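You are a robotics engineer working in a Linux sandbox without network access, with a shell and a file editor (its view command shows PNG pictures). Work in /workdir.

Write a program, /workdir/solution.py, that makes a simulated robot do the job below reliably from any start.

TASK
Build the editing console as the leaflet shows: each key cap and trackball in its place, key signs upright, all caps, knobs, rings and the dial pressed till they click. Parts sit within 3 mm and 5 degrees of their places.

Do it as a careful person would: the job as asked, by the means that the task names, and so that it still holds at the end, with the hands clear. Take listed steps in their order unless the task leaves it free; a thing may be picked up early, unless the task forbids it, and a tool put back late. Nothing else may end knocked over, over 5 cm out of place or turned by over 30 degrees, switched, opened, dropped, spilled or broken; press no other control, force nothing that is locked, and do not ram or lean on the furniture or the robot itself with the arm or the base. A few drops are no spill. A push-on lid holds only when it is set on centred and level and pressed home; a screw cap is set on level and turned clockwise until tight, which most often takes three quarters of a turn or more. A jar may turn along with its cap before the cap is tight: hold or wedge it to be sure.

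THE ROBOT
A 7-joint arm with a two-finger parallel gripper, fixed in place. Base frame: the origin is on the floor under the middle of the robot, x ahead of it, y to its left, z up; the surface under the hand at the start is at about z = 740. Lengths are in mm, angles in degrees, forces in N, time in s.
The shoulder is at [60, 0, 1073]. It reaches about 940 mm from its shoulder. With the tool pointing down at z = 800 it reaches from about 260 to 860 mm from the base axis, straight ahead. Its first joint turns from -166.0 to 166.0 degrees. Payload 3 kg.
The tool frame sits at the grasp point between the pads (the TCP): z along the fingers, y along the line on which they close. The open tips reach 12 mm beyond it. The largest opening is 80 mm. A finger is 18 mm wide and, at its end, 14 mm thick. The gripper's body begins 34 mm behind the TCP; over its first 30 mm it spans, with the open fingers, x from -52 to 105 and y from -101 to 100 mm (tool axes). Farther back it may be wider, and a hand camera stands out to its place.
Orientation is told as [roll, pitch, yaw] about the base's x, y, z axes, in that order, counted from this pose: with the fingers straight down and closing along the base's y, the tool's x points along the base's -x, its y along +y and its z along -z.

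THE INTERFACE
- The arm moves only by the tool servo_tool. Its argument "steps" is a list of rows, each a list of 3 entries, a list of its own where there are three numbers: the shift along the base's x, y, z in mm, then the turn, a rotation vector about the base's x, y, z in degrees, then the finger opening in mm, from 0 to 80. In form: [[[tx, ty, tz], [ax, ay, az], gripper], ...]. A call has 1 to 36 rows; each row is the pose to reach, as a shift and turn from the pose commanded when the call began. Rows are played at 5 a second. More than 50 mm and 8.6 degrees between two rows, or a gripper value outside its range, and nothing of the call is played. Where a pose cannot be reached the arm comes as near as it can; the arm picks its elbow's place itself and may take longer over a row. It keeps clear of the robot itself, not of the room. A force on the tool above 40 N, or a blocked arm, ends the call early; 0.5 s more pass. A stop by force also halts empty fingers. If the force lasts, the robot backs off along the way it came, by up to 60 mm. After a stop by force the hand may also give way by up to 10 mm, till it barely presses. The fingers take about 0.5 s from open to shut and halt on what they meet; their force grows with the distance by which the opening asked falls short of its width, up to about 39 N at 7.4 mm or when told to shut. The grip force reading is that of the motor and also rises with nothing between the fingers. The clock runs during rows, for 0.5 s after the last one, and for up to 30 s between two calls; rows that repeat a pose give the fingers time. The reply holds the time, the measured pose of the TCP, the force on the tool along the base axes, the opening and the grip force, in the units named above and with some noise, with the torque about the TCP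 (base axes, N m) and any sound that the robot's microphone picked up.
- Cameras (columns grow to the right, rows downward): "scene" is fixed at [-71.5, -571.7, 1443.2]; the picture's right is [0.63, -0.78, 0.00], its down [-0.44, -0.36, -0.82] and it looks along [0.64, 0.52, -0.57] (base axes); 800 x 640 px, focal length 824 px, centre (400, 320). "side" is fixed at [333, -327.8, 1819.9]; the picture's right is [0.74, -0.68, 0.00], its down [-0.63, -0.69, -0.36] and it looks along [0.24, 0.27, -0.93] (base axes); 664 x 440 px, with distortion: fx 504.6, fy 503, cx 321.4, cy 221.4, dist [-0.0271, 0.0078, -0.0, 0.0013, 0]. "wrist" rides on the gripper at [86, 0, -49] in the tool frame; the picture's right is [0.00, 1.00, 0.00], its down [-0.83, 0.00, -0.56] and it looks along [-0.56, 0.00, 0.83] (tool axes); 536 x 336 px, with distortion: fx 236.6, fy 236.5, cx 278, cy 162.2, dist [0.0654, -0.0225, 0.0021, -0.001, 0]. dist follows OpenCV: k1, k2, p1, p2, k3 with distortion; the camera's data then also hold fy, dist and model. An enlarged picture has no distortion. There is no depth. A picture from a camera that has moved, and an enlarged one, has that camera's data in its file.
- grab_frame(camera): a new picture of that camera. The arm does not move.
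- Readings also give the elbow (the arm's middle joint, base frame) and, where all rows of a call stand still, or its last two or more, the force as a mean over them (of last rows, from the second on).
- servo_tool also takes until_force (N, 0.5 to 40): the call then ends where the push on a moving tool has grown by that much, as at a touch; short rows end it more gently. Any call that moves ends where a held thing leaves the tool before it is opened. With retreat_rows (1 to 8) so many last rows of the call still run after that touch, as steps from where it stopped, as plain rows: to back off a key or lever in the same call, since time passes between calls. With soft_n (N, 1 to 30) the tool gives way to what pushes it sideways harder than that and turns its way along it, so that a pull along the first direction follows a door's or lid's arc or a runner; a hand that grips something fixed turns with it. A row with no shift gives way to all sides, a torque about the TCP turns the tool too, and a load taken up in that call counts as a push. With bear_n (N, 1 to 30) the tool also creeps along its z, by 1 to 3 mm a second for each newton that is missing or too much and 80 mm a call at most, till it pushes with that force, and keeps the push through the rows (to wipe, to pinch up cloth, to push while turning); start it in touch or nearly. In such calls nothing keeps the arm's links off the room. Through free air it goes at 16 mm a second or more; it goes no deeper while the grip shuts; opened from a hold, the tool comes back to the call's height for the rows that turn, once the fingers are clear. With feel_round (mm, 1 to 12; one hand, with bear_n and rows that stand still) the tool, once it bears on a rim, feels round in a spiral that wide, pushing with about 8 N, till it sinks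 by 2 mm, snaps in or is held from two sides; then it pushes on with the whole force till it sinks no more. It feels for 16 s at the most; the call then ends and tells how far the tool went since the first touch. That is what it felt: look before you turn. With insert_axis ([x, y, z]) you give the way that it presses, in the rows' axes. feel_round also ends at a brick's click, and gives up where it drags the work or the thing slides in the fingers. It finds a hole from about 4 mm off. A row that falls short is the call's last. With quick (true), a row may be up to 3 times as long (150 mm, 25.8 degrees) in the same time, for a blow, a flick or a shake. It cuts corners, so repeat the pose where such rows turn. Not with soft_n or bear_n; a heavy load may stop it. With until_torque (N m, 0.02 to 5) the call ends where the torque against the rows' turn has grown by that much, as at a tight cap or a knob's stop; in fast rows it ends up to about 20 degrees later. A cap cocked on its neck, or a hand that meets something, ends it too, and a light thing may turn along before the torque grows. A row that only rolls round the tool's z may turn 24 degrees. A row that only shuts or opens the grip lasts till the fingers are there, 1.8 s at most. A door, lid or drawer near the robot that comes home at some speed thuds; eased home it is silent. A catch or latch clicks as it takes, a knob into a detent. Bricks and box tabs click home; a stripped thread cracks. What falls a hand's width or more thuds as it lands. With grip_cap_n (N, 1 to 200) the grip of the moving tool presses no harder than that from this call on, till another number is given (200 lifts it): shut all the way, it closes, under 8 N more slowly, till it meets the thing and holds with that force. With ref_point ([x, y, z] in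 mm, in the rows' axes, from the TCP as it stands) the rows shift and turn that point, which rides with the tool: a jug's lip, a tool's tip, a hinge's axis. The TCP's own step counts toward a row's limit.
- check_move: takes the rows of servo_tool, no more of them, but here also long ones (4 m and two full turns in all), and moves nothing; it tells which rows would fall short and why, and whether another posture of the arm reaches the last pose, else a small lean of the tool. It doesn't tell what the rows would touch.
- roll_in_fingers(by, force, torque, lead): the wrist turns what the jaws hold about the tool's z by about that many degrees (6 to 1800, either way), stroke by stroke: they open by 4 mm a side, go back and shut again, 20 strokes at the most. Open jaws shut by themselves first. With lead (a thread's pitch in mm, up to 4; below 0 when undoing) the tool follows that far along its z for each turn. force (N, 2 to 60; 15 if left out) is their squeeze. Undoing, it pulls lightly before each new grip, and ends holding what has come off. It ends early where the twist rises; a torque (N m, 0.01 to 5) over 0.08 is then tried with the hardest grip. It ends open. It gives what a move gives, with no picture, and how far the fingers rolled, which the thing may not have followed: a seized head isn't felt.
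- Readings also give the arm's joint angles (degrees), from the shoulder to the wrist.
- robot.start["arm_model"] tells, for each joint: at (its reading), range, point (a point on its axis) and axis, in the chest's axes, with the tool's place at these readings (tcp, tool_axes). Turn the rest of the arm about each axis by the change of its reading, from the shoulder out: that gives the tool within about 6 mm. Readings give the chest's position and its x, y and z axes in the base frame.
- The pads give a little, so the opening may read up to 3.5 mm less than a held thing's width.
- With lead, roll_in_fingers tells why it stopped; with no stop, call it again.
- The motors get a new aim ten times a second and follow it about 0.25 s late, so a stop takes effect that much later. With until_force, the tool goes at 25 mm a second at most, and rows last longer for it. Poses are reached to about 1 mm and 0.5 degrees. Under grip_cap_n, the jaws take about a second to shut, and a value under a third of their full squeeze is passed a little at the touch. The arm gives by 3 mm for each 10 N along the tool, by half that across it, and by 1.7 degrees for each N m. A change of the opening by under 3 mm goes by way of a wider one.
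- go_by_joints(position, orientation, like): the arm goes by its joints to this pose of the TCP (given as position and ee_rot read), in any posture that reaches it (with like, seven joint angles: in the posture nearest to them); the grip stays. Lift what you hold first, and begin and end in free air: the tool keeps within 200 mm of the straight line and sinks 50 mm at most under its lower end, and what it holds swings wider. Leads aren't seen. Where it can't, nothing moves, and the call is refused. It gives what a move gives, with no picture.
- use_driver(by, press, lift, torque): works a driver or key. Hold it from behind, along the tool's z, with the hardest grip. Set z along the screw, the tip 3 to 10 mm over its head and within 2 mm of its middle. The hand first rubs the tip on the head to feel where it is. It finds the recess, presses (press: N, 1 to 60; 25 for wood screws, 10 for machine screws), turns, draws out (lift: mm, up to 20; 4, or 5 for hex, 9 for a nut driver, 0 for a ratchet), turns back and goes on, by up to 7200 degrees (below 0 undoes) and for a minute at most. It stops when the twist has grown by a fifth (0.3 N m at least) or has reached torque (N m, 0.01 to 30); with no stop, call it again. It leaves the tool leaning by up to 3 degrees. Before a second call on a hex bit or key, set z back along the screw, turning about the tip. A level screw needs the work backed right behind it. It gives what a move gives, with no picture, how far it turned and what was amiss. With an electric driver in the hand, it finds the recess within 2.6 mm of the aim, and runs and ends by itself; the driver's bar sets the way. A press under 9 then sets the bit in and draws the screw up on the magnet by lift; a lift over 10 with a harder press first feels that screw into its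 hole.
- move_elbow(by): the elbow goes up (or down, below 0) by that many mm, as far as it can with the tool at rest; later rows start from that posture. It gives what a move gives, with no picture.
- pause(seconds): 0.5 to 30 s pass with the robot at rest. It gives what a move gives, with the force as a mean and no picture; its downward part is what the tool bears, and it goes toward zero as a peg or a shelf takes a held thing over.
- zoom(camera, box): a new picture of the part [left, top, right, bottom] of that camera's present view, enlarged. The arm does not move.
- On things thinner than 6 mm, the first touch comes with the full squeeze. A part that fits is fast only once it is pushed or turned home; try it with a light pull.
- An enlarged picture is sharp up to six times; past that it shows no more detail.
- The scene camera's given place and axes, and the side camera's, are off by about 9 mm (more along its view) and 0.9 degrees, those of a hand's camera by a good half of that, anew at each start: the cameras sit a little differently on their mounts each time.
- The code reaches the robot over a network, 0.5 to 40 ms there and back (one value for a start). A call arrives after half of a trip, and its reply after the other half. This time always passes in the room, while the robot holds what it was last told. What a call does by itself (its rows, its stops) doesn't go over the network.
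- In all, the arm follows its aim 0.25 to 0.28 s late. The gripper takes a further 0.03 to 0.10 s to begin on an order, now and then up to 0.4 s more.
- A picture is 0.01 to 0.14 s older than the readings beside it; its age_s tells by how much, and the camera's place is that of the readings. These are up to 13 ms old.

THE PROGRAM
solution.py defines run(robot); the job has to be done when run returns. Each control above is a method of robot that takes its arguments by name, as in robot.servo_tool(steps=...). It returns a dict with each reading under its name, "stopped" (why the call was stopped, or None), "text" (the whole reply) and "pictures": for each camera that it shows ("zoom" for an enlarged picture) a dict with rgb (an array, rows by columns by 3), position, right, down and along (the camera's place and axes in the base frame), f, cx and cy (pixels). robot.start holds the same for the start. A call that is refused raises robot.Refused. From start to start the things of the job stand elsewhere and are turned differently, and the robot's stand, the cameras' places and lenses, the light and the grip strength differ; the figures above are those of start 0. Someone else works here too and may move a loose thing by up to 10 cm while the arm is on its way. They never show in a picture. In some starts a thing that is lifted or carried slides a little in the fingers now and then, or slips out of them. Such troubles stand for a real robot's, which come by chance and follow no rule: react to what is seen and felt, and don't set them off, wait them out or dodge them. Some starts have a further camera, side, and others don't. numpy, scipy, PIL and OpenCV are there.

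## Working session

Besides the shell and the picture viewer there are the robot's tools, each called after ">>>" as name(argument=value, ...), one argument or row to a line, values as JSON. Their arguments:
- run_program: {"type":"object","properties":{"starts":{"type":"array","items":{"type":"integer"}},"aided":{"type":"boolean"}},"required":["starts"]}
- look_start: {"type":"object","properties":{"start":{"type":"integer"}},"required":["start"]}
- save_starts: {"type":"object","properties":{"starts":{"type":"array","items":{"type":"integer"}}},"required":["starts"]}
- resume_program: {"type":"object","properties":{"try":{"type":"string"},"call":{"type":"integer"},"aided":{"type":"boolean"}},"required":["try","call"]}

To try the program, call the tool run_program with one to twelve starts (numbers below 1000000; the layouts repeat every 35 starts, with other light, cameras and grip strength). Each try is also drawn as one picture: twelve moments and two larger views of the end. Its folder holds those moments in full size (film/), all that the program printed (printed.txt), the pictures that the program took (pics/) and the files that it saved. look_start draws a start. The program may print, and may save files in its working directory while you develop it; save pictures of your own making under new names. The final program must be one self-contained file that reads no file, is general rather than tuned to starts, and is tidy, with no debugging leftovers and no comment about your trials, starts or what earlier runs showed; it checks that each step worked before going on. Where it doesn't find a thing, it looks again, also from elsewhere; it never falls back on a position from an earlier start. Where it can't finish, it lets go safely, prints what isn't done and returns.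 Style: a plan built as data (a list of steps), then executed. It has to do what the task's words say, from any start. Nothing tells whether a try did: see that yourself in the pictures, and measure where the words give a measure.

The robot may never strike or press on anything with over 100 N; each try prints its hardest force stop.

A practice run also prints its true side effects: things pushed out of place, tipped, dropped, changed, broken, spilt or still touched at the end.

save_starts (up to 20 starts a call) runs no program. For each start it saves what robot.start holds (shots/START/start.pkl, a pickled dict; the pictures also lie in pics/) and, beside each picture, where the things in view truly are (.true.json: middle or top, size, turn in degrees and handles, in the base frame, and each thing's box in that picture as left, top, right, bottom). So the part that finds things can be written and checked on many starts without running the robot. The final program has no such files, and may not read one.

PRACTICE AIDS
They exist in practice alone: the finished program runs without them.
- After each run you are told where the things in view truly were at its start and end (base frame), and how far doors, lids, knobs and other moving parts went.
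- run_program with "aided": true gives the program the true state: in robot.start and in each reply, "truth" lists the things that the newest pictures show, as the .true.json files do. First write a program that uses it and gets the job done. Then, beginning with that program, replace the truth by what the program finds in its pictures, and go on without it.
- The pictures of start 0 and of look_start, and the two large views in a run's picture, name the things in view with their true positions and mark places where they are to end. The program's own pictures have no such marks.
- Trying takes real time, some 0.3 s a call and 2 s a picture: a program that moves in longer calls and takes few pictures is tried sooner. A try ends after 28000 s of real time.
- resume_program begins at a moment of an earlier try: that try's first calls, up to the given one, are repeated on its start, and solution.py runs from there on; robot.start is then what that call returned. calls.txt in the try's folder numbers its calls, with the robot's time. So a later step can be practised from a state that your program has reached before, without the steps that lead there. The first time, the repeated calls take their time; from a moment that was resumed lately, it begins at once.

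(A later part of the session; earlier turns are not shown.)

```bash
cd /workdir && ls && wc -l src/*
```

```text
ana.py
ba.py
base.py
build.py
c2.py
conf.py
devlog.py
dv.py
ed.py
ev.sh
faces.pkl
frames.pkl
idt.py
lg.sh
lib.py
m2.py
m3.py
meas.py
mont.py
p1.py
pics
runs
s1.py
shots
solution.py
spots.pkl
src
start0
t_common.py
t_e1.py
t_e2.py
t_e3.py
t_job.py
t_job2.py
t_look.py
t_meas.py
t_survey.py
trk.py
v
  144 src/a_base.py
  166 src/b_arm.py
  172 src/c_view.py
  179 src/d_console.py
  116 src/e_shapes.py
   97 src/f_fit.py
   79 src/g_bench.py
  115 src/h_looks.py
  162 src/i_search.py
  208 src/j_hand.py
  180 src/k_eyes.py
  236 src/l_job.py
 1854 total
```

View /workdir/v/k.png

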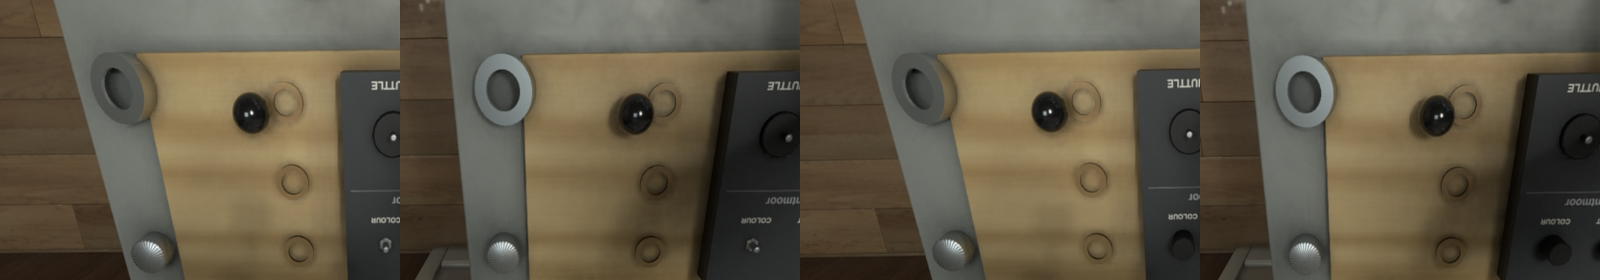

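```bash
cd /workdir && cat src/a_base.py src/b_arm.py src/c_view.py
```

```text
"""Builds the editing console: key caps, knobs, trackballs, ball rings, shuttle ring and dial.

All planning is done in the bench frame: its origin lies on the table under the middle of the console,
x points from the console's front to its back, y to its left and z up. Lengths are in mm, angles in degrees.
A pose is a 4 x 4 matrix.
"""
import contextlib
import copy
import heapq
import itertools
from collections import Counter
from dataclasses import dataclass, field
from functools import cache, cached_property

import cv2
import numpy as np
from scipy.ndimage import gaussian_filter1d
from scipy.optimize import least_squares
from scipy.spatial.transform import Rotation

# ---------------------------------------------------------------- the kit

TABLE_HEIGHT = 740.0
BOARD_TOP = 9.0
PANEL_TOP = 37.1
BOARD = (-110.0, 180.0, -350.0, 350.0)
NEXT_BOARD = (-110.0, 180.0, 380.0, 1100.0)
CONSOLE = (-95.0, 95.0, -160.0, 160.0)
KEY_COLOURS = ("green", "red", "yellow", "blue", "purple", "brown", "orange", "white", "teal", "pink")
STEMS = np.array([(x, y) for x in (71.0, 29.0) for y in (135.0, 99.0, 63.0, 27.0, -9.0)])
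KNOB_SHAFTS = ((50.0, -60.0), (50.0, -120.0))
SOCKETS = ((-48.0, 117.0), (-48.0, 43.0), (-48.0, -31.0))
JOG_SHAFT = (-48.0, -114.0)
COLOUR_BARS = np.c_[STEMS - (14.75, 0.0), np.full(10, PANEL_TOP)]


# ---------------------------------------------------------------- the plan

@dataclass(frozen=True)
class Step:
    part: str
    place: tuple  # where the part's middle belongs
    push: float  # the force with which it is pressed home; 0 for a part that is only laid in

    @property
    def aim(self):
        """Where the fingers take the part; one that is laid in is let go just above its place."""
        return np.add(self.place, (0.0, 0.0, 0.0 if self.push else 4.5))


PLAN = [
    *(Step(f"{colour} cap", (*stem, 47.2), 15.0) for colour, stem in zip(KEY_COLOURS, STEMS)),
    *(Step("knob", (*shaft, 48.4), 20.0) for shaft in KNOB_SHAFTS),
    *(Step(f"{shade} ball", (*socket, 43.8), 0.0) for shade, socket in zip(("black", "grey", "white"), SOCKETS)),
    *(Step("ball ring", (*socket, 44.5), 15.0) for socket in SOCKETS),
    Step("shuttle ring", (*JOG_SHAFT, 44.1), 15.0),
    Step("dial", (*JOG_SHAFT, 53.8), 21.0),
]

# ---------------------------------------------------------------- geometry

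UP = np.array([0.0, 0.0, 1.0])
TOOL_DOWN = np.diag([-1.0, 1.0, -1.0])


def turn(vector):
    """The rotation matrix of a rotation vector."""
    return cv2.Rodrigues(np.radians(np.asarray(vector, float)))[0]


def turn_z(angle):
    return turn((0.0, 0.0, angle))


def turn_vector(rotation):
    return Rotation.from_matrix(rotation).as_rotvec(degrees=True)


def pose_of(position=(0.0, 0.0, 0.0), rotation=np.eye(3)):
    pose = np.eye(4)
    pose[:3, :3], pose[:3, 3] = rotation, position
    return pose


def inverse(pose):
    return pose_of(-pose[:3, :3].T @ pose[:3, 3], pose[:3, :3].T)


def apply(pose, points):
    return np.asarray(points, float) @ pose[:3, :3].T + pose[:3, 3]


def shifted(pose, shift):
    return pose_of(pose[:3, 3] + shift, pose[:3, :3])


def length(vectors):
    return np.sqrt(np.sum(np.square(vectors), axis=-1))


def unit(vectors):
    return np.asarray(vectors, float) / (length(vectors)[..., None] + 1e-12)


def heading(vector):
    return np.degrees(np.arctan2(vector[1], vector[0]))


def angle_between(one, other):
    return np.degrees(np.arccos(np.clip(unit(one) @ unit(other), -1.0, 1.0)))


def wrapped(angle, lowest=-180.0):
    return (angle - lowest) % 360.0 + lowest


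def lean_of(axis):
    """The level rotation vector that turns the vertical into this axis."""
    angle = np.degrees(np.arccos(np.clip(axis[2], -1.0, 1.0)))
    return angle * unit((-axis[1], axis[0] + 1e-9, 0.0))


def lean_and_yaw(rotation):
    """Splits a tool orientation into turn(lean) @ turn_z(yaw) @ TOOL_DOWN."""
    lean = lean_of(-rotation[:, 2])
    return lean, heading(-turn(-lean) @ rotation[:, 0])


def tool_rotation(yaw, lean=(0.0, 0.0, 0.0)):
    return turn(lean) @ turn_z(yaw) @ TOOL_DOWN


def grid(xs, ys, z):
    """Points of a level plane, indexed by x and y."""
    x, y = np.meshgrid(xs, ys, indexing="ij")
    return np.stack([x, y, np.broadcast_to(z, x.shape)], axis=-1)


def within(rectangle, points, margin=0.0):
    x0, x1, y0, y1 = rectangle[:4]
    x, y = points[..., 0], points[..., 1]
    return (x > x0 - margin) & (x < x1 + margin) & (y > y0 - margin) & (y < y1 + margin)


# ---------------------------------------------------------------- the arm

class Trouble(Exception):
    """Something did not go as planned; the step may be tried again."""


class Missing(Trouble):
    """A search of the whole bench did not turn up a part."""


class Arm:
    """Moves the tool between poses of the working frame."""

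    ROW_SHIFT, ROW_TURN, ROWS = 46.0, 8.2, 36
    WRIST_REACH = 714.0
    ROLL_RANGE = (-108.0, 198.0)

    def __init__(self, robot):
        self.robot = robot
        self.reply = robot.start
        self.frame = pose_of((0.0, 0.0, TABLE_HEIGHT))
        self.base_shoulder = np.add(robot.start["chest position"], robot.start["arm_model"]["point"][0])
        self.opening = 80.0
        self.clicked = False  # whether a part was heard to snap in, and not to pop off again since

    @property
    def base_pose(self):
        rotation = Rotation.from_euler("xyz", self.reply["ee_rot"], degrees=True).as_matrix()
        return pose_of(self.reply["position"], rotation @ TOOL_DOWN)

    @property
    def pose(self):
        return inverse(self.frame) @ self.base_pose

    @property
    def width(self):
        return self.reply["grip_width"]

    @property
    def twist(self):
        """How far the upper arm is turned about its length."""
        return abs(self.reply["joint angles"][2])

    @property
    def shoulder(self):
        return apply(inverse(self.frame), self.base_shoulder)

    def yaw_of(self, pose):
        """The tool's yaw, counted so that the last joint passes no stop between any two such values."""
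        return wrapped(lean_and_yaw(pose[:3, :3])[1], heading(pose[:3, 3] - self.shoulder) - 135.0)

    def spare_reach(self, pose):
        """By how much the arm could stretch further at this pose; below 0 if it cannot take the pose."""
        span = apply(pose, (0.0, 0.0, -207.0)) - self.shoulder
        local = span @ pose[:3, :3]
        roll = wrapped(-heading((-local[0], local[1])), -135.0)
        nearest = 230.0 + 190.0 * max(0.0, unit(span[:2]) @ pose[:2, 2])
        if not self.ROLL_RANGE[0] < roll < self.ROLL_RANGE[1] or length(span[:2]) < nearest:
            return -100.0
        return self.WRIST_REACH - np.hypot(length(local[:2]) - 88.0, local[2])

    def strain(self, pose):
        """A cost for a pose at which the arm is nearly stretched out or folded up."""
        spare = self.spare_reach(pose)
        return max(0.0, 0.3 * (25.0 - spare), 0.15 * (spare - 360.0))

    def between(self, start, end, stride=ROW_SHIFT):
        """Poses from one pose to another, a row apart."""
        leans = [lean_and_yaw(pose[:3, :3])[0] for pose in (start, end)]
        yaws = [self.yaw_of(pose) for pose in (start, end)]
        shift = end[:3, 3] - start[:3, 3]
        for count in itertools.count(max(1, int(np.ceil(length(shift) / stride)),
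                                         int(abs(yaws[1] - yaws[0]) / self.ROW_TURN))):
            poses = [pose_of(start[:3, 3] + t * shift,
                             tool_rotation((1 - t) * yaws[0] + t * yaws[1], (1 - t) * leans[0] + t * leans[1]))
                     for t in np.linspace(0.0, 1.0, count + 1)]
            turns = turn_vector(np.array([b[:3, :3] @ a[:3, :3].T for a, b in zip(poses, poses[1:])]))
            if length(turns).max() <= self.ROW_TURN:
                return poses[1:]

    def through(self, waypoints, stride=ROW_SHIFT):
        waypoints = [self.pose, *waypoints]
        return [pose for a, b in zip(waypoints, waypoints[1:]) for pose in self.between(a, b, stride)]

    def rows(self, poses, origin):
        """The poses as shifts and turns from the origin; the turns run on smoothly past half a turn."""
        axes = self.frame[:3, :3]
        rows, swing = [], np.zeros(3)
        for pose in poses:
            short = turn_vector(pose[:3, :3] @ origin[:3, :3].T)
            long = short - 360.0 * unit(short)
            swing = short if length(short - swing) <= length(long - swing) else long
            rows.append([(axes @ (pose[:3, 3] - origin[:3, 3])).tolist(), (axes @ swing).tolist(), float(self.opening)])
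        return rows

    def reaches(self, poses):
        """Whether the joints can follow these poses."""
        every = -(-len(poses) // self.ROWS)
        rows = self.rows(poses, self.pose)[::-every][::-1]
        return "would fall short" not in self.robot.check_move(steps=rows)["text"]

    def send(self, rows, **options):
        self.reply = self.robot.servo_tool(steps=rows, **options)
        heard = str(self.reply.get("heard", ""))
        if "pop" in heard or "snap" in heard:
            self.clicked = "pop" not in heard
        if "left the tool" in str(self.reply["stopped"]):
            raise Trouble("the part slipped out of the fingers")
        return not self.reply["stopped"] and "out of reach" not in self.reply["text"]

    def play(self, poses, **options):
        """Plays the poses as rows. Returns whether the arm got to the end."""
        origin = self.pose
        while poses:
            rows = self.rows(poses[:self.ROWS], origin)
            count = int(np.argmax([length(row[1]) > 170.0 for row in rows])) or len(rows)
            if not self.send(rows[:count], **options):
                return False
            origin, poses = poses[count - 1], poses[count:]
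        return True

    def move(self, *waypoints, stride=ROW_SHIFT):
        """Goes through free air. Returns whether the joints could follow."""
        poses = self.through(waypoints, stride)
        arrived = self.play(poses + poses[-1:])
        if self.reply["stopped"]:
            raise Trouble(f"the arm was {self.reply['stopped']}")
        return arrived

    def feel(self, *waypoints, force, stride=3.5):
        """Goes slowly and halts at a push of this force. Returns whether it halted."""
        return not self.play(self.through(waypoints, stride), until_force=force)

    def settle(self, pose):
        """Goes a short way and makes up for the play in the joints."""
        for _ in range(3):
            self.move(pose, stride=12.0)
            if length(self.pose[:2, 3] - pose[:2, 3]) < 0.8:
                break

    def bear(self, force, count, **options):
        """Pushes straight down with a force, for a count of rows."""
        self.play([self.pose] * count, bear_n=force, insert_axis=[0.0, 0.0, -1.0], **options)

    def grip(self, opening, rise=0.0):
        self.opening = opening
        self.play([shifted(self.pose, rise * UP)])

    def raise_elbow(self):
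        """Left alone, the elbow sinks to one side until the shoulder runs into its stops."""
        if self.twist > 25.0:
            self.reply = self.robot.move_elbow(by=200.0)

    def untwist(self):
        """Brings a shoulder that has turned over back round, high above the bench."""
        if self.twist > 80.0:
            middle = (self.shoulder - 450.0 * unit(self.shoulder * (1, 1, 0))) * (1, 1, 0) + 330.0 * UP
            self.move(shifted(self.pose, (330.0 - self.pose[2, 3]) * UP),
                      pose_of(middle, tool_rotation(heading(-self.shoulder))))
            bearing = float(heading(self.base_pose[:3, 3] - self.base_shoulder))
            with contextlib.suppress(self.robot.Refused):
                self.reply = self.robot.go_by_joints(position=self.reply["position"], orientation=self.reply["ee_rot"],
                                                     like=[bearing, 0.0, 0.0, 120.0, 0.0, 60.0, 0.0])
            DEBUG("UNTWIST", self.twist)


# ---------------------------------------------------------------- pictures

def camera_pose(picture):
    u, _, vt = np.linalg.svd(np.array([picture["right"], picture["down"], picture["along"]], float).T)
    return pose_of(picture["position"], u @ vt)


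def sample(image, pixels):
    """The image's values at an array of pixel positions."""
    pixels = np.asarray(pixels, np.float32)
    flat = pixels.reshape(-1, pixels.shape[-2], 2)
    values = cv2.remap(image, flat, None, cv2.INTER_LINEAR, borderMode=cv2.BORDER_REPLICATE)
    return values.reshape(pixels.shape[:-1] + image.shape[2:])


class View:
    """A picture with the pose of its camera."""

    DIRECTIONS = 12

    def __init__(self, picture, pose, screens=()):
        self.rgb = np.asarray(picture["rgb"], np.float32)
        self.pose, self.eye = pose, pose[:3, 3]
        self.focal = np.array([picture["f"], picture.get("fy", picture["f"])])
        self.centre = np.array([picture["cx"], picture["cy"]]) - 0.5
        self.dist = picture.get("dist")
        self.size = np.array(self.rgb.shape[1::-1])
        self.screens = screens

    def project(self, points):
        local = (np.asarray(points, float) - self.eye) @ self.pose[:3, :3]
        flat = local[..., :2] / np.maximum(local[..., 2:], 1e-3)
        if self.dist is not None:
            k1, k2, p1, p2 = self.dist[:4]
            x, y = np.moveaxis(np.clip(flat, -3.0, 3.0), -1, 0)
            r2 = np.minimum(x * x + y * y, 2.5)
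            gain = 1 + k1 * r2 + k2 * r2 * r2
            flat = np.stack([x * gain + 2 * p1 * x * y + p2 * (r2 + 2 * x * x),
                             y * gain + 2 * p2 * x * y + p1 * (r2 + 2 * y * y)], axis=-1)
        return flat * self.focal + self.centre

    def inside(self, pixels, margin=1.0):
        return np.all((pixels >= margin) & (pixels <= self.size - 1 - margin), axis=-1)

    def shows(self, points, margin=1.0):
        return self.inside(self.project(points), margin)

    def colours(self, points):
        return sample(self.rgb, self.project(points))

    def scale(self, point):
        """Pixels per mm at this point."""
        return self.focal[0] / max((point - self.eye) @ self.pose[:3, 2], 1.0)

    def hides(self, points):
        """Which of the points lie behind one of the screens, boxes given by their pose and half size."""
        hidden = np.zeros(points.shape[:-1], bool)
        for pose, half in self.screens:
            eye = apply(inverse(pose), self.eye)
            rays = (points - self.eye) @ pose[:3, :3] + 1e-9
            low, high = (-half - eye) / rays, (half - eye) / rays
            enter, leave = np.minimum(low, high).max(axis=-1), np.maximum(low, high).min(axis=-1)
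            hidden |= (enter < leave) & (enter > 0.0) & (enter < 1.0)
        return hidden

    @cached_property
    def edge_tensor(self):
        """The products xx, xy and yy of the picture's gradients, summed over brightness and colour."""
        red, green, blue = cv2.split(cv2.GaussianBlur(self.rgb, (0, 0), 0.8))
        level = cv2.GaussianBlur(self.rgb.mean(axis=-1), (0, 0), 4.0) + 25.0
        tensor = 0.0
        for channel in ((red + green + blue) / 3, 0.8 * (red - green), 0.8 * ((red + green) / 2 - blue)):
            x, y = (cv2.Scharr(channel, cv2.CV_32F, *order) / (32 * level) for order in ((1, 0), (0, 1)))
            tensor = tensor + np.dstack([x * x, x * y, y * y])
        return tensor

    @cached_property
    def edge_floor(self):
        """The squared gradient below which there is only grain or shading."""
        return 3.0 * np.percentile(self.edge_tensor[::3, ::3, ::2].sum(axis=-1), 35) + 0.006 ** 2

    def edges_across(self, tensor, nx, ny):
        """The strength of edges that have this normal, and how clear they are (0 to 1)."""
        xx, xy, yy = np.moveaxis(tensor, -1, 0)
        across = np.maximum(xx * nx * nx + 2 * xy * nx * ny + yy * ny * ny, 0.0)
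        along = np.maximum(xx + yy - across, 0.0)
        return np.sqrt(across), across / (across + 5 * along + self.edge_floor)

    @cached_property
    def edge_layers(self):
        """For each direction of the normal, how clear an edge lies at or next to each pixel."""
        layers = []
        for nx, ny, _ in circle(np.arange(self.DIRECTIONS) * np.pi / self.DIRECTIONS).tolist():
            strength, clarity = self.edges_across(self.edge_tensor, nx, ny)
            step = np.rint((ny, nx)).astype(int)
            crest = strength >= np.maximum(np.roll(strength, step, (0, 1)), np.roll(strength, -step, (0, 1)))
            layers.append(cv2.GaussianBlur(cv2.dilate(np.float32(clarity * crest), None), (0, 0), 0.6))
        return np.array(layers)

    def busyness(self, points):
        """How many of the points lie on edges, not counting those of one prevailing direction."""
        x, y = np.clip(np.rint(self.project(points).reshape(-1, 2)), 0, self.size - 1).astype(int).T
        return np.median((self.edge_layers[:, y, x] > 0.55).reshape(4, -1).sum(axis=1))

    def seen_from(self, frame):
        """The same view with its poses told in another frame."""
        view = copy.copy(self)
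        view.pose = inverse(frame) @ self.pose
        view.eye = view.pose[:3, 3]
        view.screens = [(inverse(frame) @ pose, half) for pose, half in self.screens]
        return view

    def reduced(self, factor):
        size = np.rint(self.size * min(factor, 1.0)).astype(int)
        (f, fy), (cx, cy) = np.array([self.focal, self.centre + 0.5]) * size / self.size
        rgb = cv2.resize(self.rgb, size.tolist(), interpolation=cv2.INTER_AREA)
        return View({"rgb": rgb, "f": f, "fy": fy, "cx": cx, "cy": cy, "dist": self.dist}, self.pose, self.screens)


class HandCamera:
    """Takes pictures with the wrist camera and corrects the camera poses that come with them."""

    def __init__(self, arm):
        self.arm = arm
        self.whole = arm.robot.start["pictures"].get("wrist") or self.picture()
        self.given_mount = inverse(arm.base_pose) @ camera_pose(self.whole)
        self.base_shift, self.base_turn = np.zeros(3), np.eye(3)
        self.correction = np.eye(4)

    @property
    def mount(self):
        """The camera's pose in the tool frame."""
        return self.given_mount @ self.correction

    def picture(self, points=None):
        """The whole picture, or an enlarged one that covers the points."""
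        if points is None:
            return self.arm.robot.grab_frame(camera="wrist")["pictures"]["wrist"]
        view = View(self.whole, self.arm.pose @ self.mount)
        pixels = np.clip(view.project(np.reshape(points, (-1, 3))), 0, view.size)
        half = np.maximum(np.ptp(pixels, axis=0) / 2, view.size / 12)
        middle = np.clip((pixels.min(axis=0) + pixels.max(axis=0)) / 2, half, view.size - half)
        box = [int(round(edge)) for edge in (*(middle - half), *(middle + half))]
        return self.arm.robot.zoom(camera="wrist", box=box)["pictures"]["zoom"]

    def given_pose(self, picture):
        """The picture's camera pose, brought into line with the arm's readings."""
        pose = camera_pose(picture)
        return inverse(self.arm.frame) @ pose_of(pose[:3, 3] + self.base_shift, self.base_turn @ pose[:3, :3])

    def view(self, points=None, screens=()):
        picture = self.picture(points)
        return View(picture, self.given_pose(picture) @ self.correction, screens)

    def tool_pose(self, eye, rotation):
        """The tool pose of this orientation that has the camera at the eye."""
        return pose_of(eye - rotation @ self.mount[:3, 3], rotation)

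    def match_readings(self, pictures, base_poses):
        """Finds the steady offsets between the camera poses in the pictures and the tool poses read with them."""
        def misfit(x):
            mount = self.given_mount @ pose_of(x[:3], turn(x[3:6]))
            pairs = [(camera_pose(picture), tool @ mount) for picture, tool in zip(pictures, base_poses)]
            return np.ravel([(given[:3, 3] + x[6:9] - read[:3, 3],
                              3.0 * turn_vector(turn(x[9:]) @ given[:3, :3] @ read[:3, :3].T))
                             for given, read in pairs])

        x = least_squares(misfit, np.zeros(12)).x
        self.given_mount = self.given_mount @ pose_of(x[:3], turn(x[3:6]))
        self.base_shift, self.base_turn = x[6:9], turn(x[9:])
```

```bash
cd /workdir && cat src/e_shapes.py src/f_fit.py src/g_bench.py src/h_looks.py
```

```text
# ---------------------------------------------------------------- shapes

def circle(angles):
    return np.stack([np.cos(angles), np.sin(angles), np.zeros_like(angles)], axis=-1)


def box_distance(excess):
    return length(np.maximum(excess, 0.0)) + np.minimum(excess.max(axis=-1), 0.0)


class Shape:
    """A solid round its own origin, with a width, a height, a radius and a skin of points."""

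    @cached_property
    def span(self):
        return length(self.skin).max()


class Block(Shape):
    """A box with rounded edges."""

    INNER_EDGE = 0.35

    def __init__(self, size, rounding):
        self.half, self.rounding = np.array(size, float) / 2, rounding
        self.width, self.height, self.radius = size[1], size[2], length(self.half[:2]) - 0.4 * rounding
        axes = np.eye(3)
        self.edges = np.array([(axes[k], a * axes[k - 1], b * axes[k - 2])
                               for k in range(3) for a in (-1, 1) for b in (-1, 1)]).transpose(1, 0, 2)
        points = np.array([p for p in itertools.product(np.linspace(-1, 1, 5), repeat=3) if 1 in np.abs(p)])
        self.skin = points * (self.half - rounding) + rounding * unit(np.trunc(points))

    def distance(self, points):
        return box_distance(np.abs(points) - self.half + self.rounding) - self.rounding

    def outline(self, eye, density):
        """Points on the edges seen from the eye, the edges' directions there, and how distinct each should be."""
        along, first, second = self.edges
        core = self.half - self.rounding
        middles = (first + second) * core
        sight = (eye - middles) * (1 - along)
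        faces = sum((sight * normal).sum(axis=1) > self.rounding for normal in (first, second))
        grazing = unit(np.cross(along, sight))
        grazing *= np.sign((grazing * (first + second)).sum(axis=1, keepdims=True))
        middles = middles + self.rounding * np.where(faces[:, None] == 1, grazing, unit(first + second))
        count = 4 * density
        points = middles[:, None] + np.linspace(-0.88, 0.88, count)[:, None] * (along * core)[:, None]
        weights = np.where(faces == 1, 1.0, self.INNER_EDGE)
        seen = faces > 0
        return points[seen].reshape(-1, 3), np.repeat(along[seen], count, axis=0), np.repeat(weights[seen], count)


class Drum(Shape):
    """A cylinder; with a bore, a ring. A shiny one mirrors the ground, so that its foot hardly shows."""

    def __init__(self, diameter, height, bore=0.0, foot_bore=None, shiny=False, ribbed=False):
        self.width, self.radius, self.height = diameter, diameter / 2, height
        self.bore, self.foot_bore, self.ribbed = bore / 2, (foot_bore or bore) / 2, ribbed
        self.near_rim, self.foot = (1.0, 0.25) if shiny else (0.25, 0.7)
        spokes = circle(np.linspace(0, 2 * np.pi, 24, endpoint=False))
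        rims = [(self.radius, z) for z in (-0.5, -0.25, 0.0, 0.25, 0.5)]
        rims += [(max(self.bore, self.radius / 2), z) for z in (-0.5, 0.5)]
        self.skin = np.concatenate([r * spokes + z * height * UP for r, z in rims])

    def distance(self, points):
        radial = length(points[..., :2])
        outside = np.maximum(radial - self.radius, self.bore - radial) if self.bore else radial - self.radius
        return box_distance(np.stack([outside, np.abs(points[..., 2]) - self.height / 2], axis=-1))

    def outline(self, eye, density):
        end = np.copysign(self.height / 2, eye[2]) * UP
        end_seen = abs(eye[2]) > self.height / 2
        bearing = np.arctan2(eye[1], eye[0])
        spokes = circle(bearing + (np.arange(24 * density) + 0.5) * np.pi / (12 * density))
        around = spokes[:, [1, 0, 2]] * (-1.0, 1.0, 0.0)
        near = spokes @ eye > self.radius
        plain = np.ones(len(spokes))
        pieces = [(end + self.radius * spokes, around, np.where(near & end_seen, self.near_rim, 1.0)),
                  (self.radius * spokes[near] - end, around[near], self.foot * plain[near])]
        if self.bore and end_seen:
            pieces.append((end + (self.bore if eye[2] > 0 else self.foot_bore) * spokes, around, plain))
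        if self.ribbed and end_seen:
            pieces.append((end + 0.8 * self.radius * spokes, spokes, 1.5 * plain))
        if length(eye[:2]) > self.radius + 0.2 * abs(eye[2]):
            heights = np.linspace(-0.7, 0.7, 3 * density)[:, None] * end
            for spoke in circle(bearing + np.array([-1, 1]) * np.arccos(self.radius / length(eye[:2]))):
                pieces.append((self.radius * spoke + heights, np.tile(UP, (len(heights), 1)), np.ones(len(heights))))
        return tuple(map(np.concatenate, zip(*pieces)))


class Ball(Shape):
    def __init__(self, diameter):
        self.width, self.radius, self.height = diameter, diameter / 2, diameter
        self.skin = self.radius * unit(Block((2, 2, 2), 0.0).skin)

    def distance(self, points):
        return length(points) - self.radius

    def outline(self, eye, density):
        axis = unit(eye)
        spokes = circle(np.arange(32 * density) * np.pi / (16 * density)) @ turn(lean_of(axis)).T
        ratio = self.radius / length(eye)
        points = self.radius * (ratio * axis + np.sqrt(max(1 - ratio ** 2, 0.0)) * spokes)
        return points, np.cross(axis, spokes), np.ones(len(points))


CAP = Block((20.0, 20.0, 13.0), 1.7)
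KNOB = Drum(23.0, 18.0)
DIAL = Drum(35.8, 22.0, shiny=True, ribbed=True)
BALL_RING = Drum(56.0, 15.0, bore=33.0, foot_bore=45.0, shiny=True)
SHUTTLE_RING = Drum(57.5, 14.0, bore=38.4)
BALL = Ball(34.0)
RINGS = (BALL_RING, SHUTTLE_RING)
PART_SHAPES = (CAP, KNOB, BALL, *RINGS, DIAL)


# ---------------------------------------------------------------- fitting shapes to pictures

def pictured_outline(shape, pose, view, density):
    """The outline's points, with their pixels, their normals in the picture and their weights."""
    points, directions, weights = shape.outline(apply(inverse(pose), view.eye), density)
    placed = apply(pose, points)
    pixels = view.project(placed)
    along = unit(view.project(placed + 0.1 * directions @ pose[:3, :3].T) - pixels)
    return points, pixels, along[:, ::-1] * (1.0, -1.0), weights


def seen_outline(shape, pose, view, density):
    """As much of the pictured outline as the view shows."""
    outline = pictured_outline(shape, pose, view, density)
    seen = view.inside(outline[1], 2.0) & ~view.hides(apply(pose, outline[0]))
    return [column[seen] for column in outline]


def nearest_edges(view, pixels, normals, reach):
    """How far along each normal the clearest edge of that direction lies, and how clear it is (0 to 1)."""
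    steps = np.linspace(-reach, reach, 2 * int(np.clip(2 * reach, 4, 24)) + 1)
    tensor = sample(view.edge_tensor, pixels[:, None] + steps[:, None] * normals[:, None])
    strength, clarity = view.edges_across(tensor, normals[:, :1], normals[:, 1:])
    peaks = np.zeros_like(strength, bool)
    peaks[:, 1:-1] = (strength[:, 1:-1] >= strength[:, :-2]) & (strength[:, 1:-1] > strength[:, 2:])
    best = np.clip((peaks * clarity * np.sqrt(strength) * np.exp(-(steps / reach) ** 2)).argmax(axis=1),
                   1, len(steps) - 2)
    rows = np.arange(len(pixels))
    before, at, after = (strength[rows, best + k] for k in (-1, 0, 1))
    fraction = np.clip(0.5 * (after - before) / np.maximum(2 * at - before - after, 1e-9), -0.5, 0.5)
    return steps[best] + fraction * (steps[1] - steps[0]), (clarity * peaks)[rows, best]


def refine(shape, pose, views, reaches=(3.0, 2.0, 1.5, 1.0, 0.7, 0.5), freedom=(1, 1, 1, 1, 1, 1)):
    """Moves the shape until its outline lies on the edges in the views. Freedom: three shifts, three turns."""
    free = np.flatnonzero(freedom)
    for reach in reaches:
        matrix, vector = 0.02 * np.eye(len(free)), np.zeros(len(free))
        for view in views:
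            points, pixels, normals, weights = seen_outline(shape, pose, view, 3)
            if len(points) == 0:
                continue
            scale = view.scale(pose[:3, 3])
            offsets, clarity = nearest_edges(view, pixels, normals, max(reach * scale, 1.5))
            arms = points @ pose[:3, :3].T
            moved = view.project((arms + pose[:3, 3])[:, None] + 0.01 * np.eye(3)) - pixels[:, None]
            by_shift = np.einsum("nkp,np->nk", moved, normals) / (0.01 * scale)
            slopes = np.c_[by_shift, np.cross(arms, by_shift) / shape.radius][:, free]
            errors = offsets / scale
            weights = weights * clarity * min(scale, 6.0) / (1 + (errors / (0.5 * reach)) ** 2)
            matrix += slopes.T @ (slopes * weights[:, None])
            vector += slopes.T @ (errors * weights)
        step = np.zeros(6)
        step[free] = np.linalg.solve(matrix + 0.002 * np.trace(matrix) * np.eye(len(free)), vector)
        pose = pose_of(pose[:3, 3] + step[:3], turn(np.degrees(step[3:] / shape.radius)) @ pose[:3, :3])
    return pose


def support(shape, pose, view):
    """The share of the outline that lies on edges in the view; edges of one direction alone count for little."""
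    points, pixels, normals, weights = seen_outline(shape, pose, view, 3)
    if len(points) < 20:
        return 0.0
    tolerance = 0.7 + 0.35 * view.scale(pose[:3, 3])
    offsets, clarity = nearest_edges(view, pixels, normals, 1.6 * tolerance)
    weights = weights * (circle(np.arange(6) * np.pi / 6)[:, :2] @ normals.T) ** 4
    shares = weights @ (clarity * np.exp(-0.5 * (offsets / tolerance) ** 2)) / (weights.sum(axis=1) + 1e-6)
    return float(np.sqrt(shares.mean() * shares.min()))


class Scan:
    """Tries a shape's outline at many places that lie close together."""

    def __init__(self, views, places):
        self.places, self.middle = places, places.mean(axis=0)
        self.views = []
        for view in views:
            spots = np.rint(view.project(places)).astype(int) @ (1, view.size[0])
            self.views.append((view, view.project(self.middle), *np.unique(spots, return_inverse=True)))

    def likeness(self, shape, rotation):
        total = 0.0
        for view, centre, spots, spot_of_place in self.views:
            _, pixels, normals, weights = pictured_outline(shape, pose_of(self.middle, rotation), view, 1)
            layers = np.rint(heading(normals.T) * View.DIRECTIONS / 180.0).astype(int) % View.DIRECTIONS
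            offsets = np.rint(pixels - centre).astype(int) @ (1, view.size[0]) + layers * view.size.prod()
            share = view.edge_layers.take(spots[:, None] + offsets, mode="clip") @ (weights / weights.sum())
            total = total + np.sqrt(share)[spot_of_place]
        return (total / len(self.views)) ** 2

    def best(self, shape, rotations, count=1):
        """The likeliest few of the rotations, each as its likeness and its pose at the best place."""
        table = np.array([self.likeness(shape, rotation) for rotation in rotations])
        return [(table[k].max(), pose_of(self.places[table[k].argmax()], rotations[k]))
                for k in np.argsort(-table.max(axis=1))[:count]]


# ---------------------------------------------------------------- the bench

@dataclass(eq=False)
class Thing:
    shape: object
    pose: np.ndarray
    support: float = 0.0  # how well the pictures bear it out
    misfits: dict = field(default_factory=dict)  # how far its colour is from that of each part
    name: str = ""  # known once it has been seen from close by
    clicked: bool = False  # pressed home
    fitted: bool = False  # seen to sit in its place

    @property
    def place(self):
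        return self.pose[:3, 3]

    @property
    def skin(self):
        return apply(self.pose, self.shape.skin)

    def distance(self, points):
        return self.shape.distance((points - self.place) @ self.pose[:3, :3])


def slab(x0, x1, y0, y1, top):
    return Thing(Block((x1 - x0, y1 - y0, 2 * top), 0.0), pose_of(((x0 + x1) / 2, (y0 + y1) / 2, 0.0)))


def peg(x, y, diameter, top, bore=0.0):
    return Thing(Drum(diameter, 2 * top, bore), pose_of((x, y, 0.0)))


FLOORS = ((*BOARD, BOARD_TOP), (*NEXT_BOARD, BOARD_TOP), (*CONSOLE, PANEL_TOP))
LARGE_THINGS = (
    *(slab(*floor) for floor in FLOORS),
    slab(-80.0, 8.0, 470.0, 540.0, 98.0),  # the neighbour's posts
    slab(60.0, 155.0, 463.0, 550.0, 122.0),  # the neighbour's filter and fan
    slab(-110.0, 440.0, 580.0, 1100.0, 230.0),  # the rest of the neighbour's work
    slab(435.0, 600.0, -900.0, 1100.0, 1000.0),  # the wall
    Thing(Block((100.0, 430.0, 310.0), 0.0), pose_of((328.0, -182.0, 108.0), turn((0.0, 29.7, 0.0)))))  # the leaflet
FIXED_THINGS = (
    *LARGE_THINGS,
    slab(55.0, 162.0, 439.0, 560.0, 27.0),  # the filter's stand
    *(peg(x, 415.0, 26.0, 23.0) for x in (-71.0, -11.0, 50.0, 110.0)),  # the neighbour's nuts
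    *(peg(x, -215.0, 32.0, 13.5, bore=22.0) for x in (-70.0, 0.0, 70.0)),  # wooden rests on the board
    peg(310.0, 178.0, 140.0, 30.0), peg(290.0, 510.0, 130.0, 30.0),  # the firm cores of two rags
    *(slab(x - 7.5, x + 7.5, y - 7.5, y + 7.5, 40.7) for x, y in STEMS), *(peg(*at, 5.6, 46.3) for at in STEMS),
    *(peg(*at, 6.0, 50.0) for at in KNOB_SHAFTS), *(peg(*at, 42.7, 41.0, bore=35.3) for at in SOCKETS),
    peg(*JOG_SHAFT, 36.2, 42.0), peg(*JOG_SHAFT, 6.0, 53.0))
SCREENS = [(thing.pose, thing.shape.half - 1.0) for thing in LARGE_THINGS]


def floor_height(points):
    return np.max([within(floor, points) * floor[4] for floor in FLOORS], axis=0)


class Obstacles:
    """The table, the fixed things and some parts."""

    def __init__(self, parts=()):
        self.things = [*FIXED_THINGS, *parts]
        self.low = np.array([thing.skin.min(axis=0) for thing in self.things]) - 1.0
        self.high = np.array([thing.skin.max(axis=0) for thing in self.things]) + 1.0

    def clearance(self, points, limit=0.0):
        """The least distance from the points to any obstacle, up to a limit; below 0 inside one."""
        least = min(points[:, 2].min(), limit)
        low, high = self.low - limit, self.high + limit
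        near = np.flatnonzero(np.all((low < points.max(axis=0)) & (high > points.min(axis=0)), axis=1))
        inside = np.logical_and.reduce([(points[:, k] > low[near, k, None]) & (points[:, k] < high[near, k, None])
                                        for k in range(3)])
        for k in np.flatnonzero(inside.any(axis=1)):
            least = min(least, self.things[near[k]].distance(points[inside[k]]).min())
        return least


BARE_BENCH = Obstacles()


# ---------------------------------------------------------------- colours and signs

FLOOR_TINTS = {0.0: (1.0, 1.0, 1.0), BOARD_TOP: (1.28, 1.09, 0.9), PANEL_TOP: (0.49, 0.5, 0.54)}
PARTS = {  # each part's shape, and its colour as a share of the table's
    "green cap": (CAP, (0.43, 1.03, 0.54)), "red cap": (CAP, (1.29, 0.41, 0.41)),
    "yellow cap": (CAP, (1.47, 1.34, 0.37)), "blue cap": (CAP, (0.39, 0.61, 1.42)),
    "purple cap": (CAP, (0.82, 0.46, 1.21)), "brown cap": (CAP, (0.85, 0.57, 0.46)),
    "orange cap": (CAP, (1.46, 0.81, 0.34)), "white cap": (CAP, (1.5, 1.51, 1.65)),
    "teal cap": (CAP, (0.34, 1.04, 1.14)), "pink cap": (CAP, (1.47, 0.93, 1.22)),
    "black ball": (BALL, (0.28, 0.27, 0.27)), "grey ball": (BALL, (0.76, 0.76, 0.8)),
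    "white ball": (BALL, (1.27, 1.25, 1.26)), "knob": (KNOB, (0.37, 0.36, 0.4)),
    "ball ring": (BALL_RING, (1.32, 1.34, 1.52)), "shuttle ring": (SHUTTLE_RING, (0.39, 0.39, 0.44)),
    "dial": (DIAL, (1.08, 1.08, 1.23))}
LETTERS = {  # each letter's width, and its stroke as x, y, x, y, ...
    "A": (72, (10, 64, 36, 5, 62, 64, 54, 46, 18, 46)),
    "C": (72, (61, 18, 53, 9, 39, 5, 19, 13, 11, 35, 19, 56, 39, 64, 53, 60, 62, 50)),
    "D": (72, (14, 6, 38, 6, 55, 14, 62, 35, 55, 55, 38, 63, 14, 63, 14, 6)),
    "I": (28, (14, 5, 14, 64)),
    "K": (72, (14, 5, 14, 64, 14, 45, 57, 5, 32, 30, 60, 64)),
    "M": (83, (14, 64, 14, 5, 20, 5, 42, 64, 63, 5, 69, 5, 69, 64)),
    "N": (72, (14, 64, 14, 5, 58, 64, 58, 5)),
    "O": (78, (39, 5, 19, 13, 11, 35, 19, 56, 39, 64, 59, 56, 67, 35, 59, 13, 39, 5)),
    "R": (72, (14, 64, 14, 6, 48, 6, 59, 14, 59, 28, 48, 37, 14, 37, 42, 37, 60, 64)),
    "T": (61, (6, 6, 55, 6, 30, 6, 30, 64)),
    "U": (72, (14, 5, 14, 46, 21, 60, 36, 64, 51, 60, 58, 46, 58, 5))}
WORDS = {"green cap": "IN", "red cap": "OUT", "yellow cap": "CUT", "blue cap": "MARK", "purple cap": "UNDO"}
SYMBOLS = {  # on a face of 240 units: arrowheads as their base and tip, and bars as their two sides
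    "brown cap": ([(185, 82)], [(54, 82)]), "orange cap": ([(119, 41), (191, 117)], []),
    "white cap": ([(75, 184)], []), "teal cap": ([(48, 125), (121, 198)], []), "pink cap": ([(56, 158)], [(159, 186)])}
LIGHT_MARKS = ("green cap", "red cap", "blue cap", "purple cap", "brown cap", "teal cap")
HOLE = "hole"
OVERTURN = pose_of(rotation=np.diag([1.0, -1.0, -1.0]))


def tint_of(thing, views):
    """The thing's colour as a share of the table's colour in the same light."""
    shape = thing.shape
    spokes = circle(np.arange(40) * np.pi / 20)
    inside = apply(thing.pose, spokes * 0.8 * shape.radius if shape in RINGS else 0.75 * shape.skin)
    around = np.concatenate([thing.place + spokes * (shape.span + gap) for gap in (5.0, 10.0, 16.0)])
    around[:, 2] = floor_height(around)
    floors = np.array([FLOOR_TINTS[height] for height in around[:, 2]])
    return np.mean([np.median(view.colours(inside), axis=0) / (np.median(view.colours(around) / floors, axis=0) + 1.0)
                    for view in views], axis=0)


def colour_misfits(thing, views):
    """For each part of the thing's shape, how far the thing's colour is from it; up to about 1 is usual."""
    seen = np.log(tint_of(thing, views) + 0.2)
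    misfits = {}
    for name, (shape, tint) in PARTS.items():
        if shape is thing.shape:
            known = np.log(np.add(tint, 0.2))
            shade = np.mean(seen - known)
            misfits[name] = np.hypot(length(seen - known - shade) / (0.09 + 0.3 * known.std()),
                                     shade / (0.5 if shape in (BALL_RING, DIAL) else 0.22))
    return misfits


@cache
def drawn_mark(name):
    """The inner 16 mm of a face with a cap's sign or with a hole, at 4 pixels per mm."""
    face = np.zeros((240, 240), np.uint8)
    if name in WORDS:
        widths = [LETTERS[letter][0] for letter in WORDS[name]]
        size = min(1.13, 173.0 / sum(widths))
        for k, letter in enumerate(WORDS[name]):
            stroke = np.reshape(LETTERS[letter][1], (-1, 2)) + (sum(widths[:k]) - sum(widths) / 2, -36.0)
            cv2.polylines(face, [np.int32(120.5 + size * stroke)], False, 255, round(13 * size))
    elif name in SYMBOLS:
        for base, tip in SYMBOLS[name][0]:
            cv2.fillPoly(face, [np.int32([(base, 65), (base, 174), (tip, 120)])], 255)
        for left, right in SYMBOLS[name][1]:
            face[65:175, left:right] = 255
    else:
        cv2.circle(face, (120, 120), 42, 255, -1)
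    mark = cv2.GaussianBlur(cv2.resize(np.float32(face), (80, 80), interpolation=cv2.INTER_AREA), (0, 0), 0.8)
    return mark[8:-8, 8:-8] * (1 if name in LIGHT_MARKS else -1)


def unshaded(image, seen):
    """The seen part of an image, less its gradual changes."""
    weight = np.float32(seen)
    shading = cv2.GaussianBlur(image * weight, (0, 0), 10.0) / (cv2.GaussianBlur(weight, (0, 0), 10.0) + 1e-6)
    return (image - shading) * weight


def top_faces(shape, pose, views):
    """The inner 18 mm of the shape's top, with its x pointing up, and the part of it that is in sight, per view."""
    steps = np.arange(8.875, -9.0, -0.25)
    points = apply(pose, grid(steps, steps, shape.height / 2))
    faces = []
    for view in views:
        seen = view.shows(points) & ~view.hides(points - 5.0 * UP)
        if unit(view.eye - pose[:3, 3]) @ pose[:3, 2] > 0.35 and seen.mean() > 0.4:
            face = np.sqrt(view.colours(points)).mean(axis=-1)
            faces.append((unshaded(cv2.GaussianBlur(face, (0, 0), 0.7), seen), seen))
    return faces


def mark_likeness(faces, name, quarter_turns=0):
    """How well the faces show the mark, turned anticlockwise by so many quarters."""
    mark = np.rot90(drawn_mark(name), quarter_turns)
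    return np.mean([cv2.matchTemplate(face, unshaded(mark, seen[4:-4, 4:-4]), cv2.TM_CCOEFF_NORMED).max()
                    for face, seen in faces] or [0.0])


def read_sign(pose, views, misfits):
    """The likeness, the name and the true pose of a cap with this top, or with this top turned by quarters."""
    faces = top_faces(CAP, pose, views)
    readings = [(mark_likeness(faces, name, k), name, pose @ pose_of(rotation=turn_z(90.0 * k)))
                for name in misfits if misfits[name] < min(misfits.values()) + 1.5 for k in range(4)]
    return max(readings, key=lambda reading: reading[0] - 0.1 * misfits[reading[1]])
```

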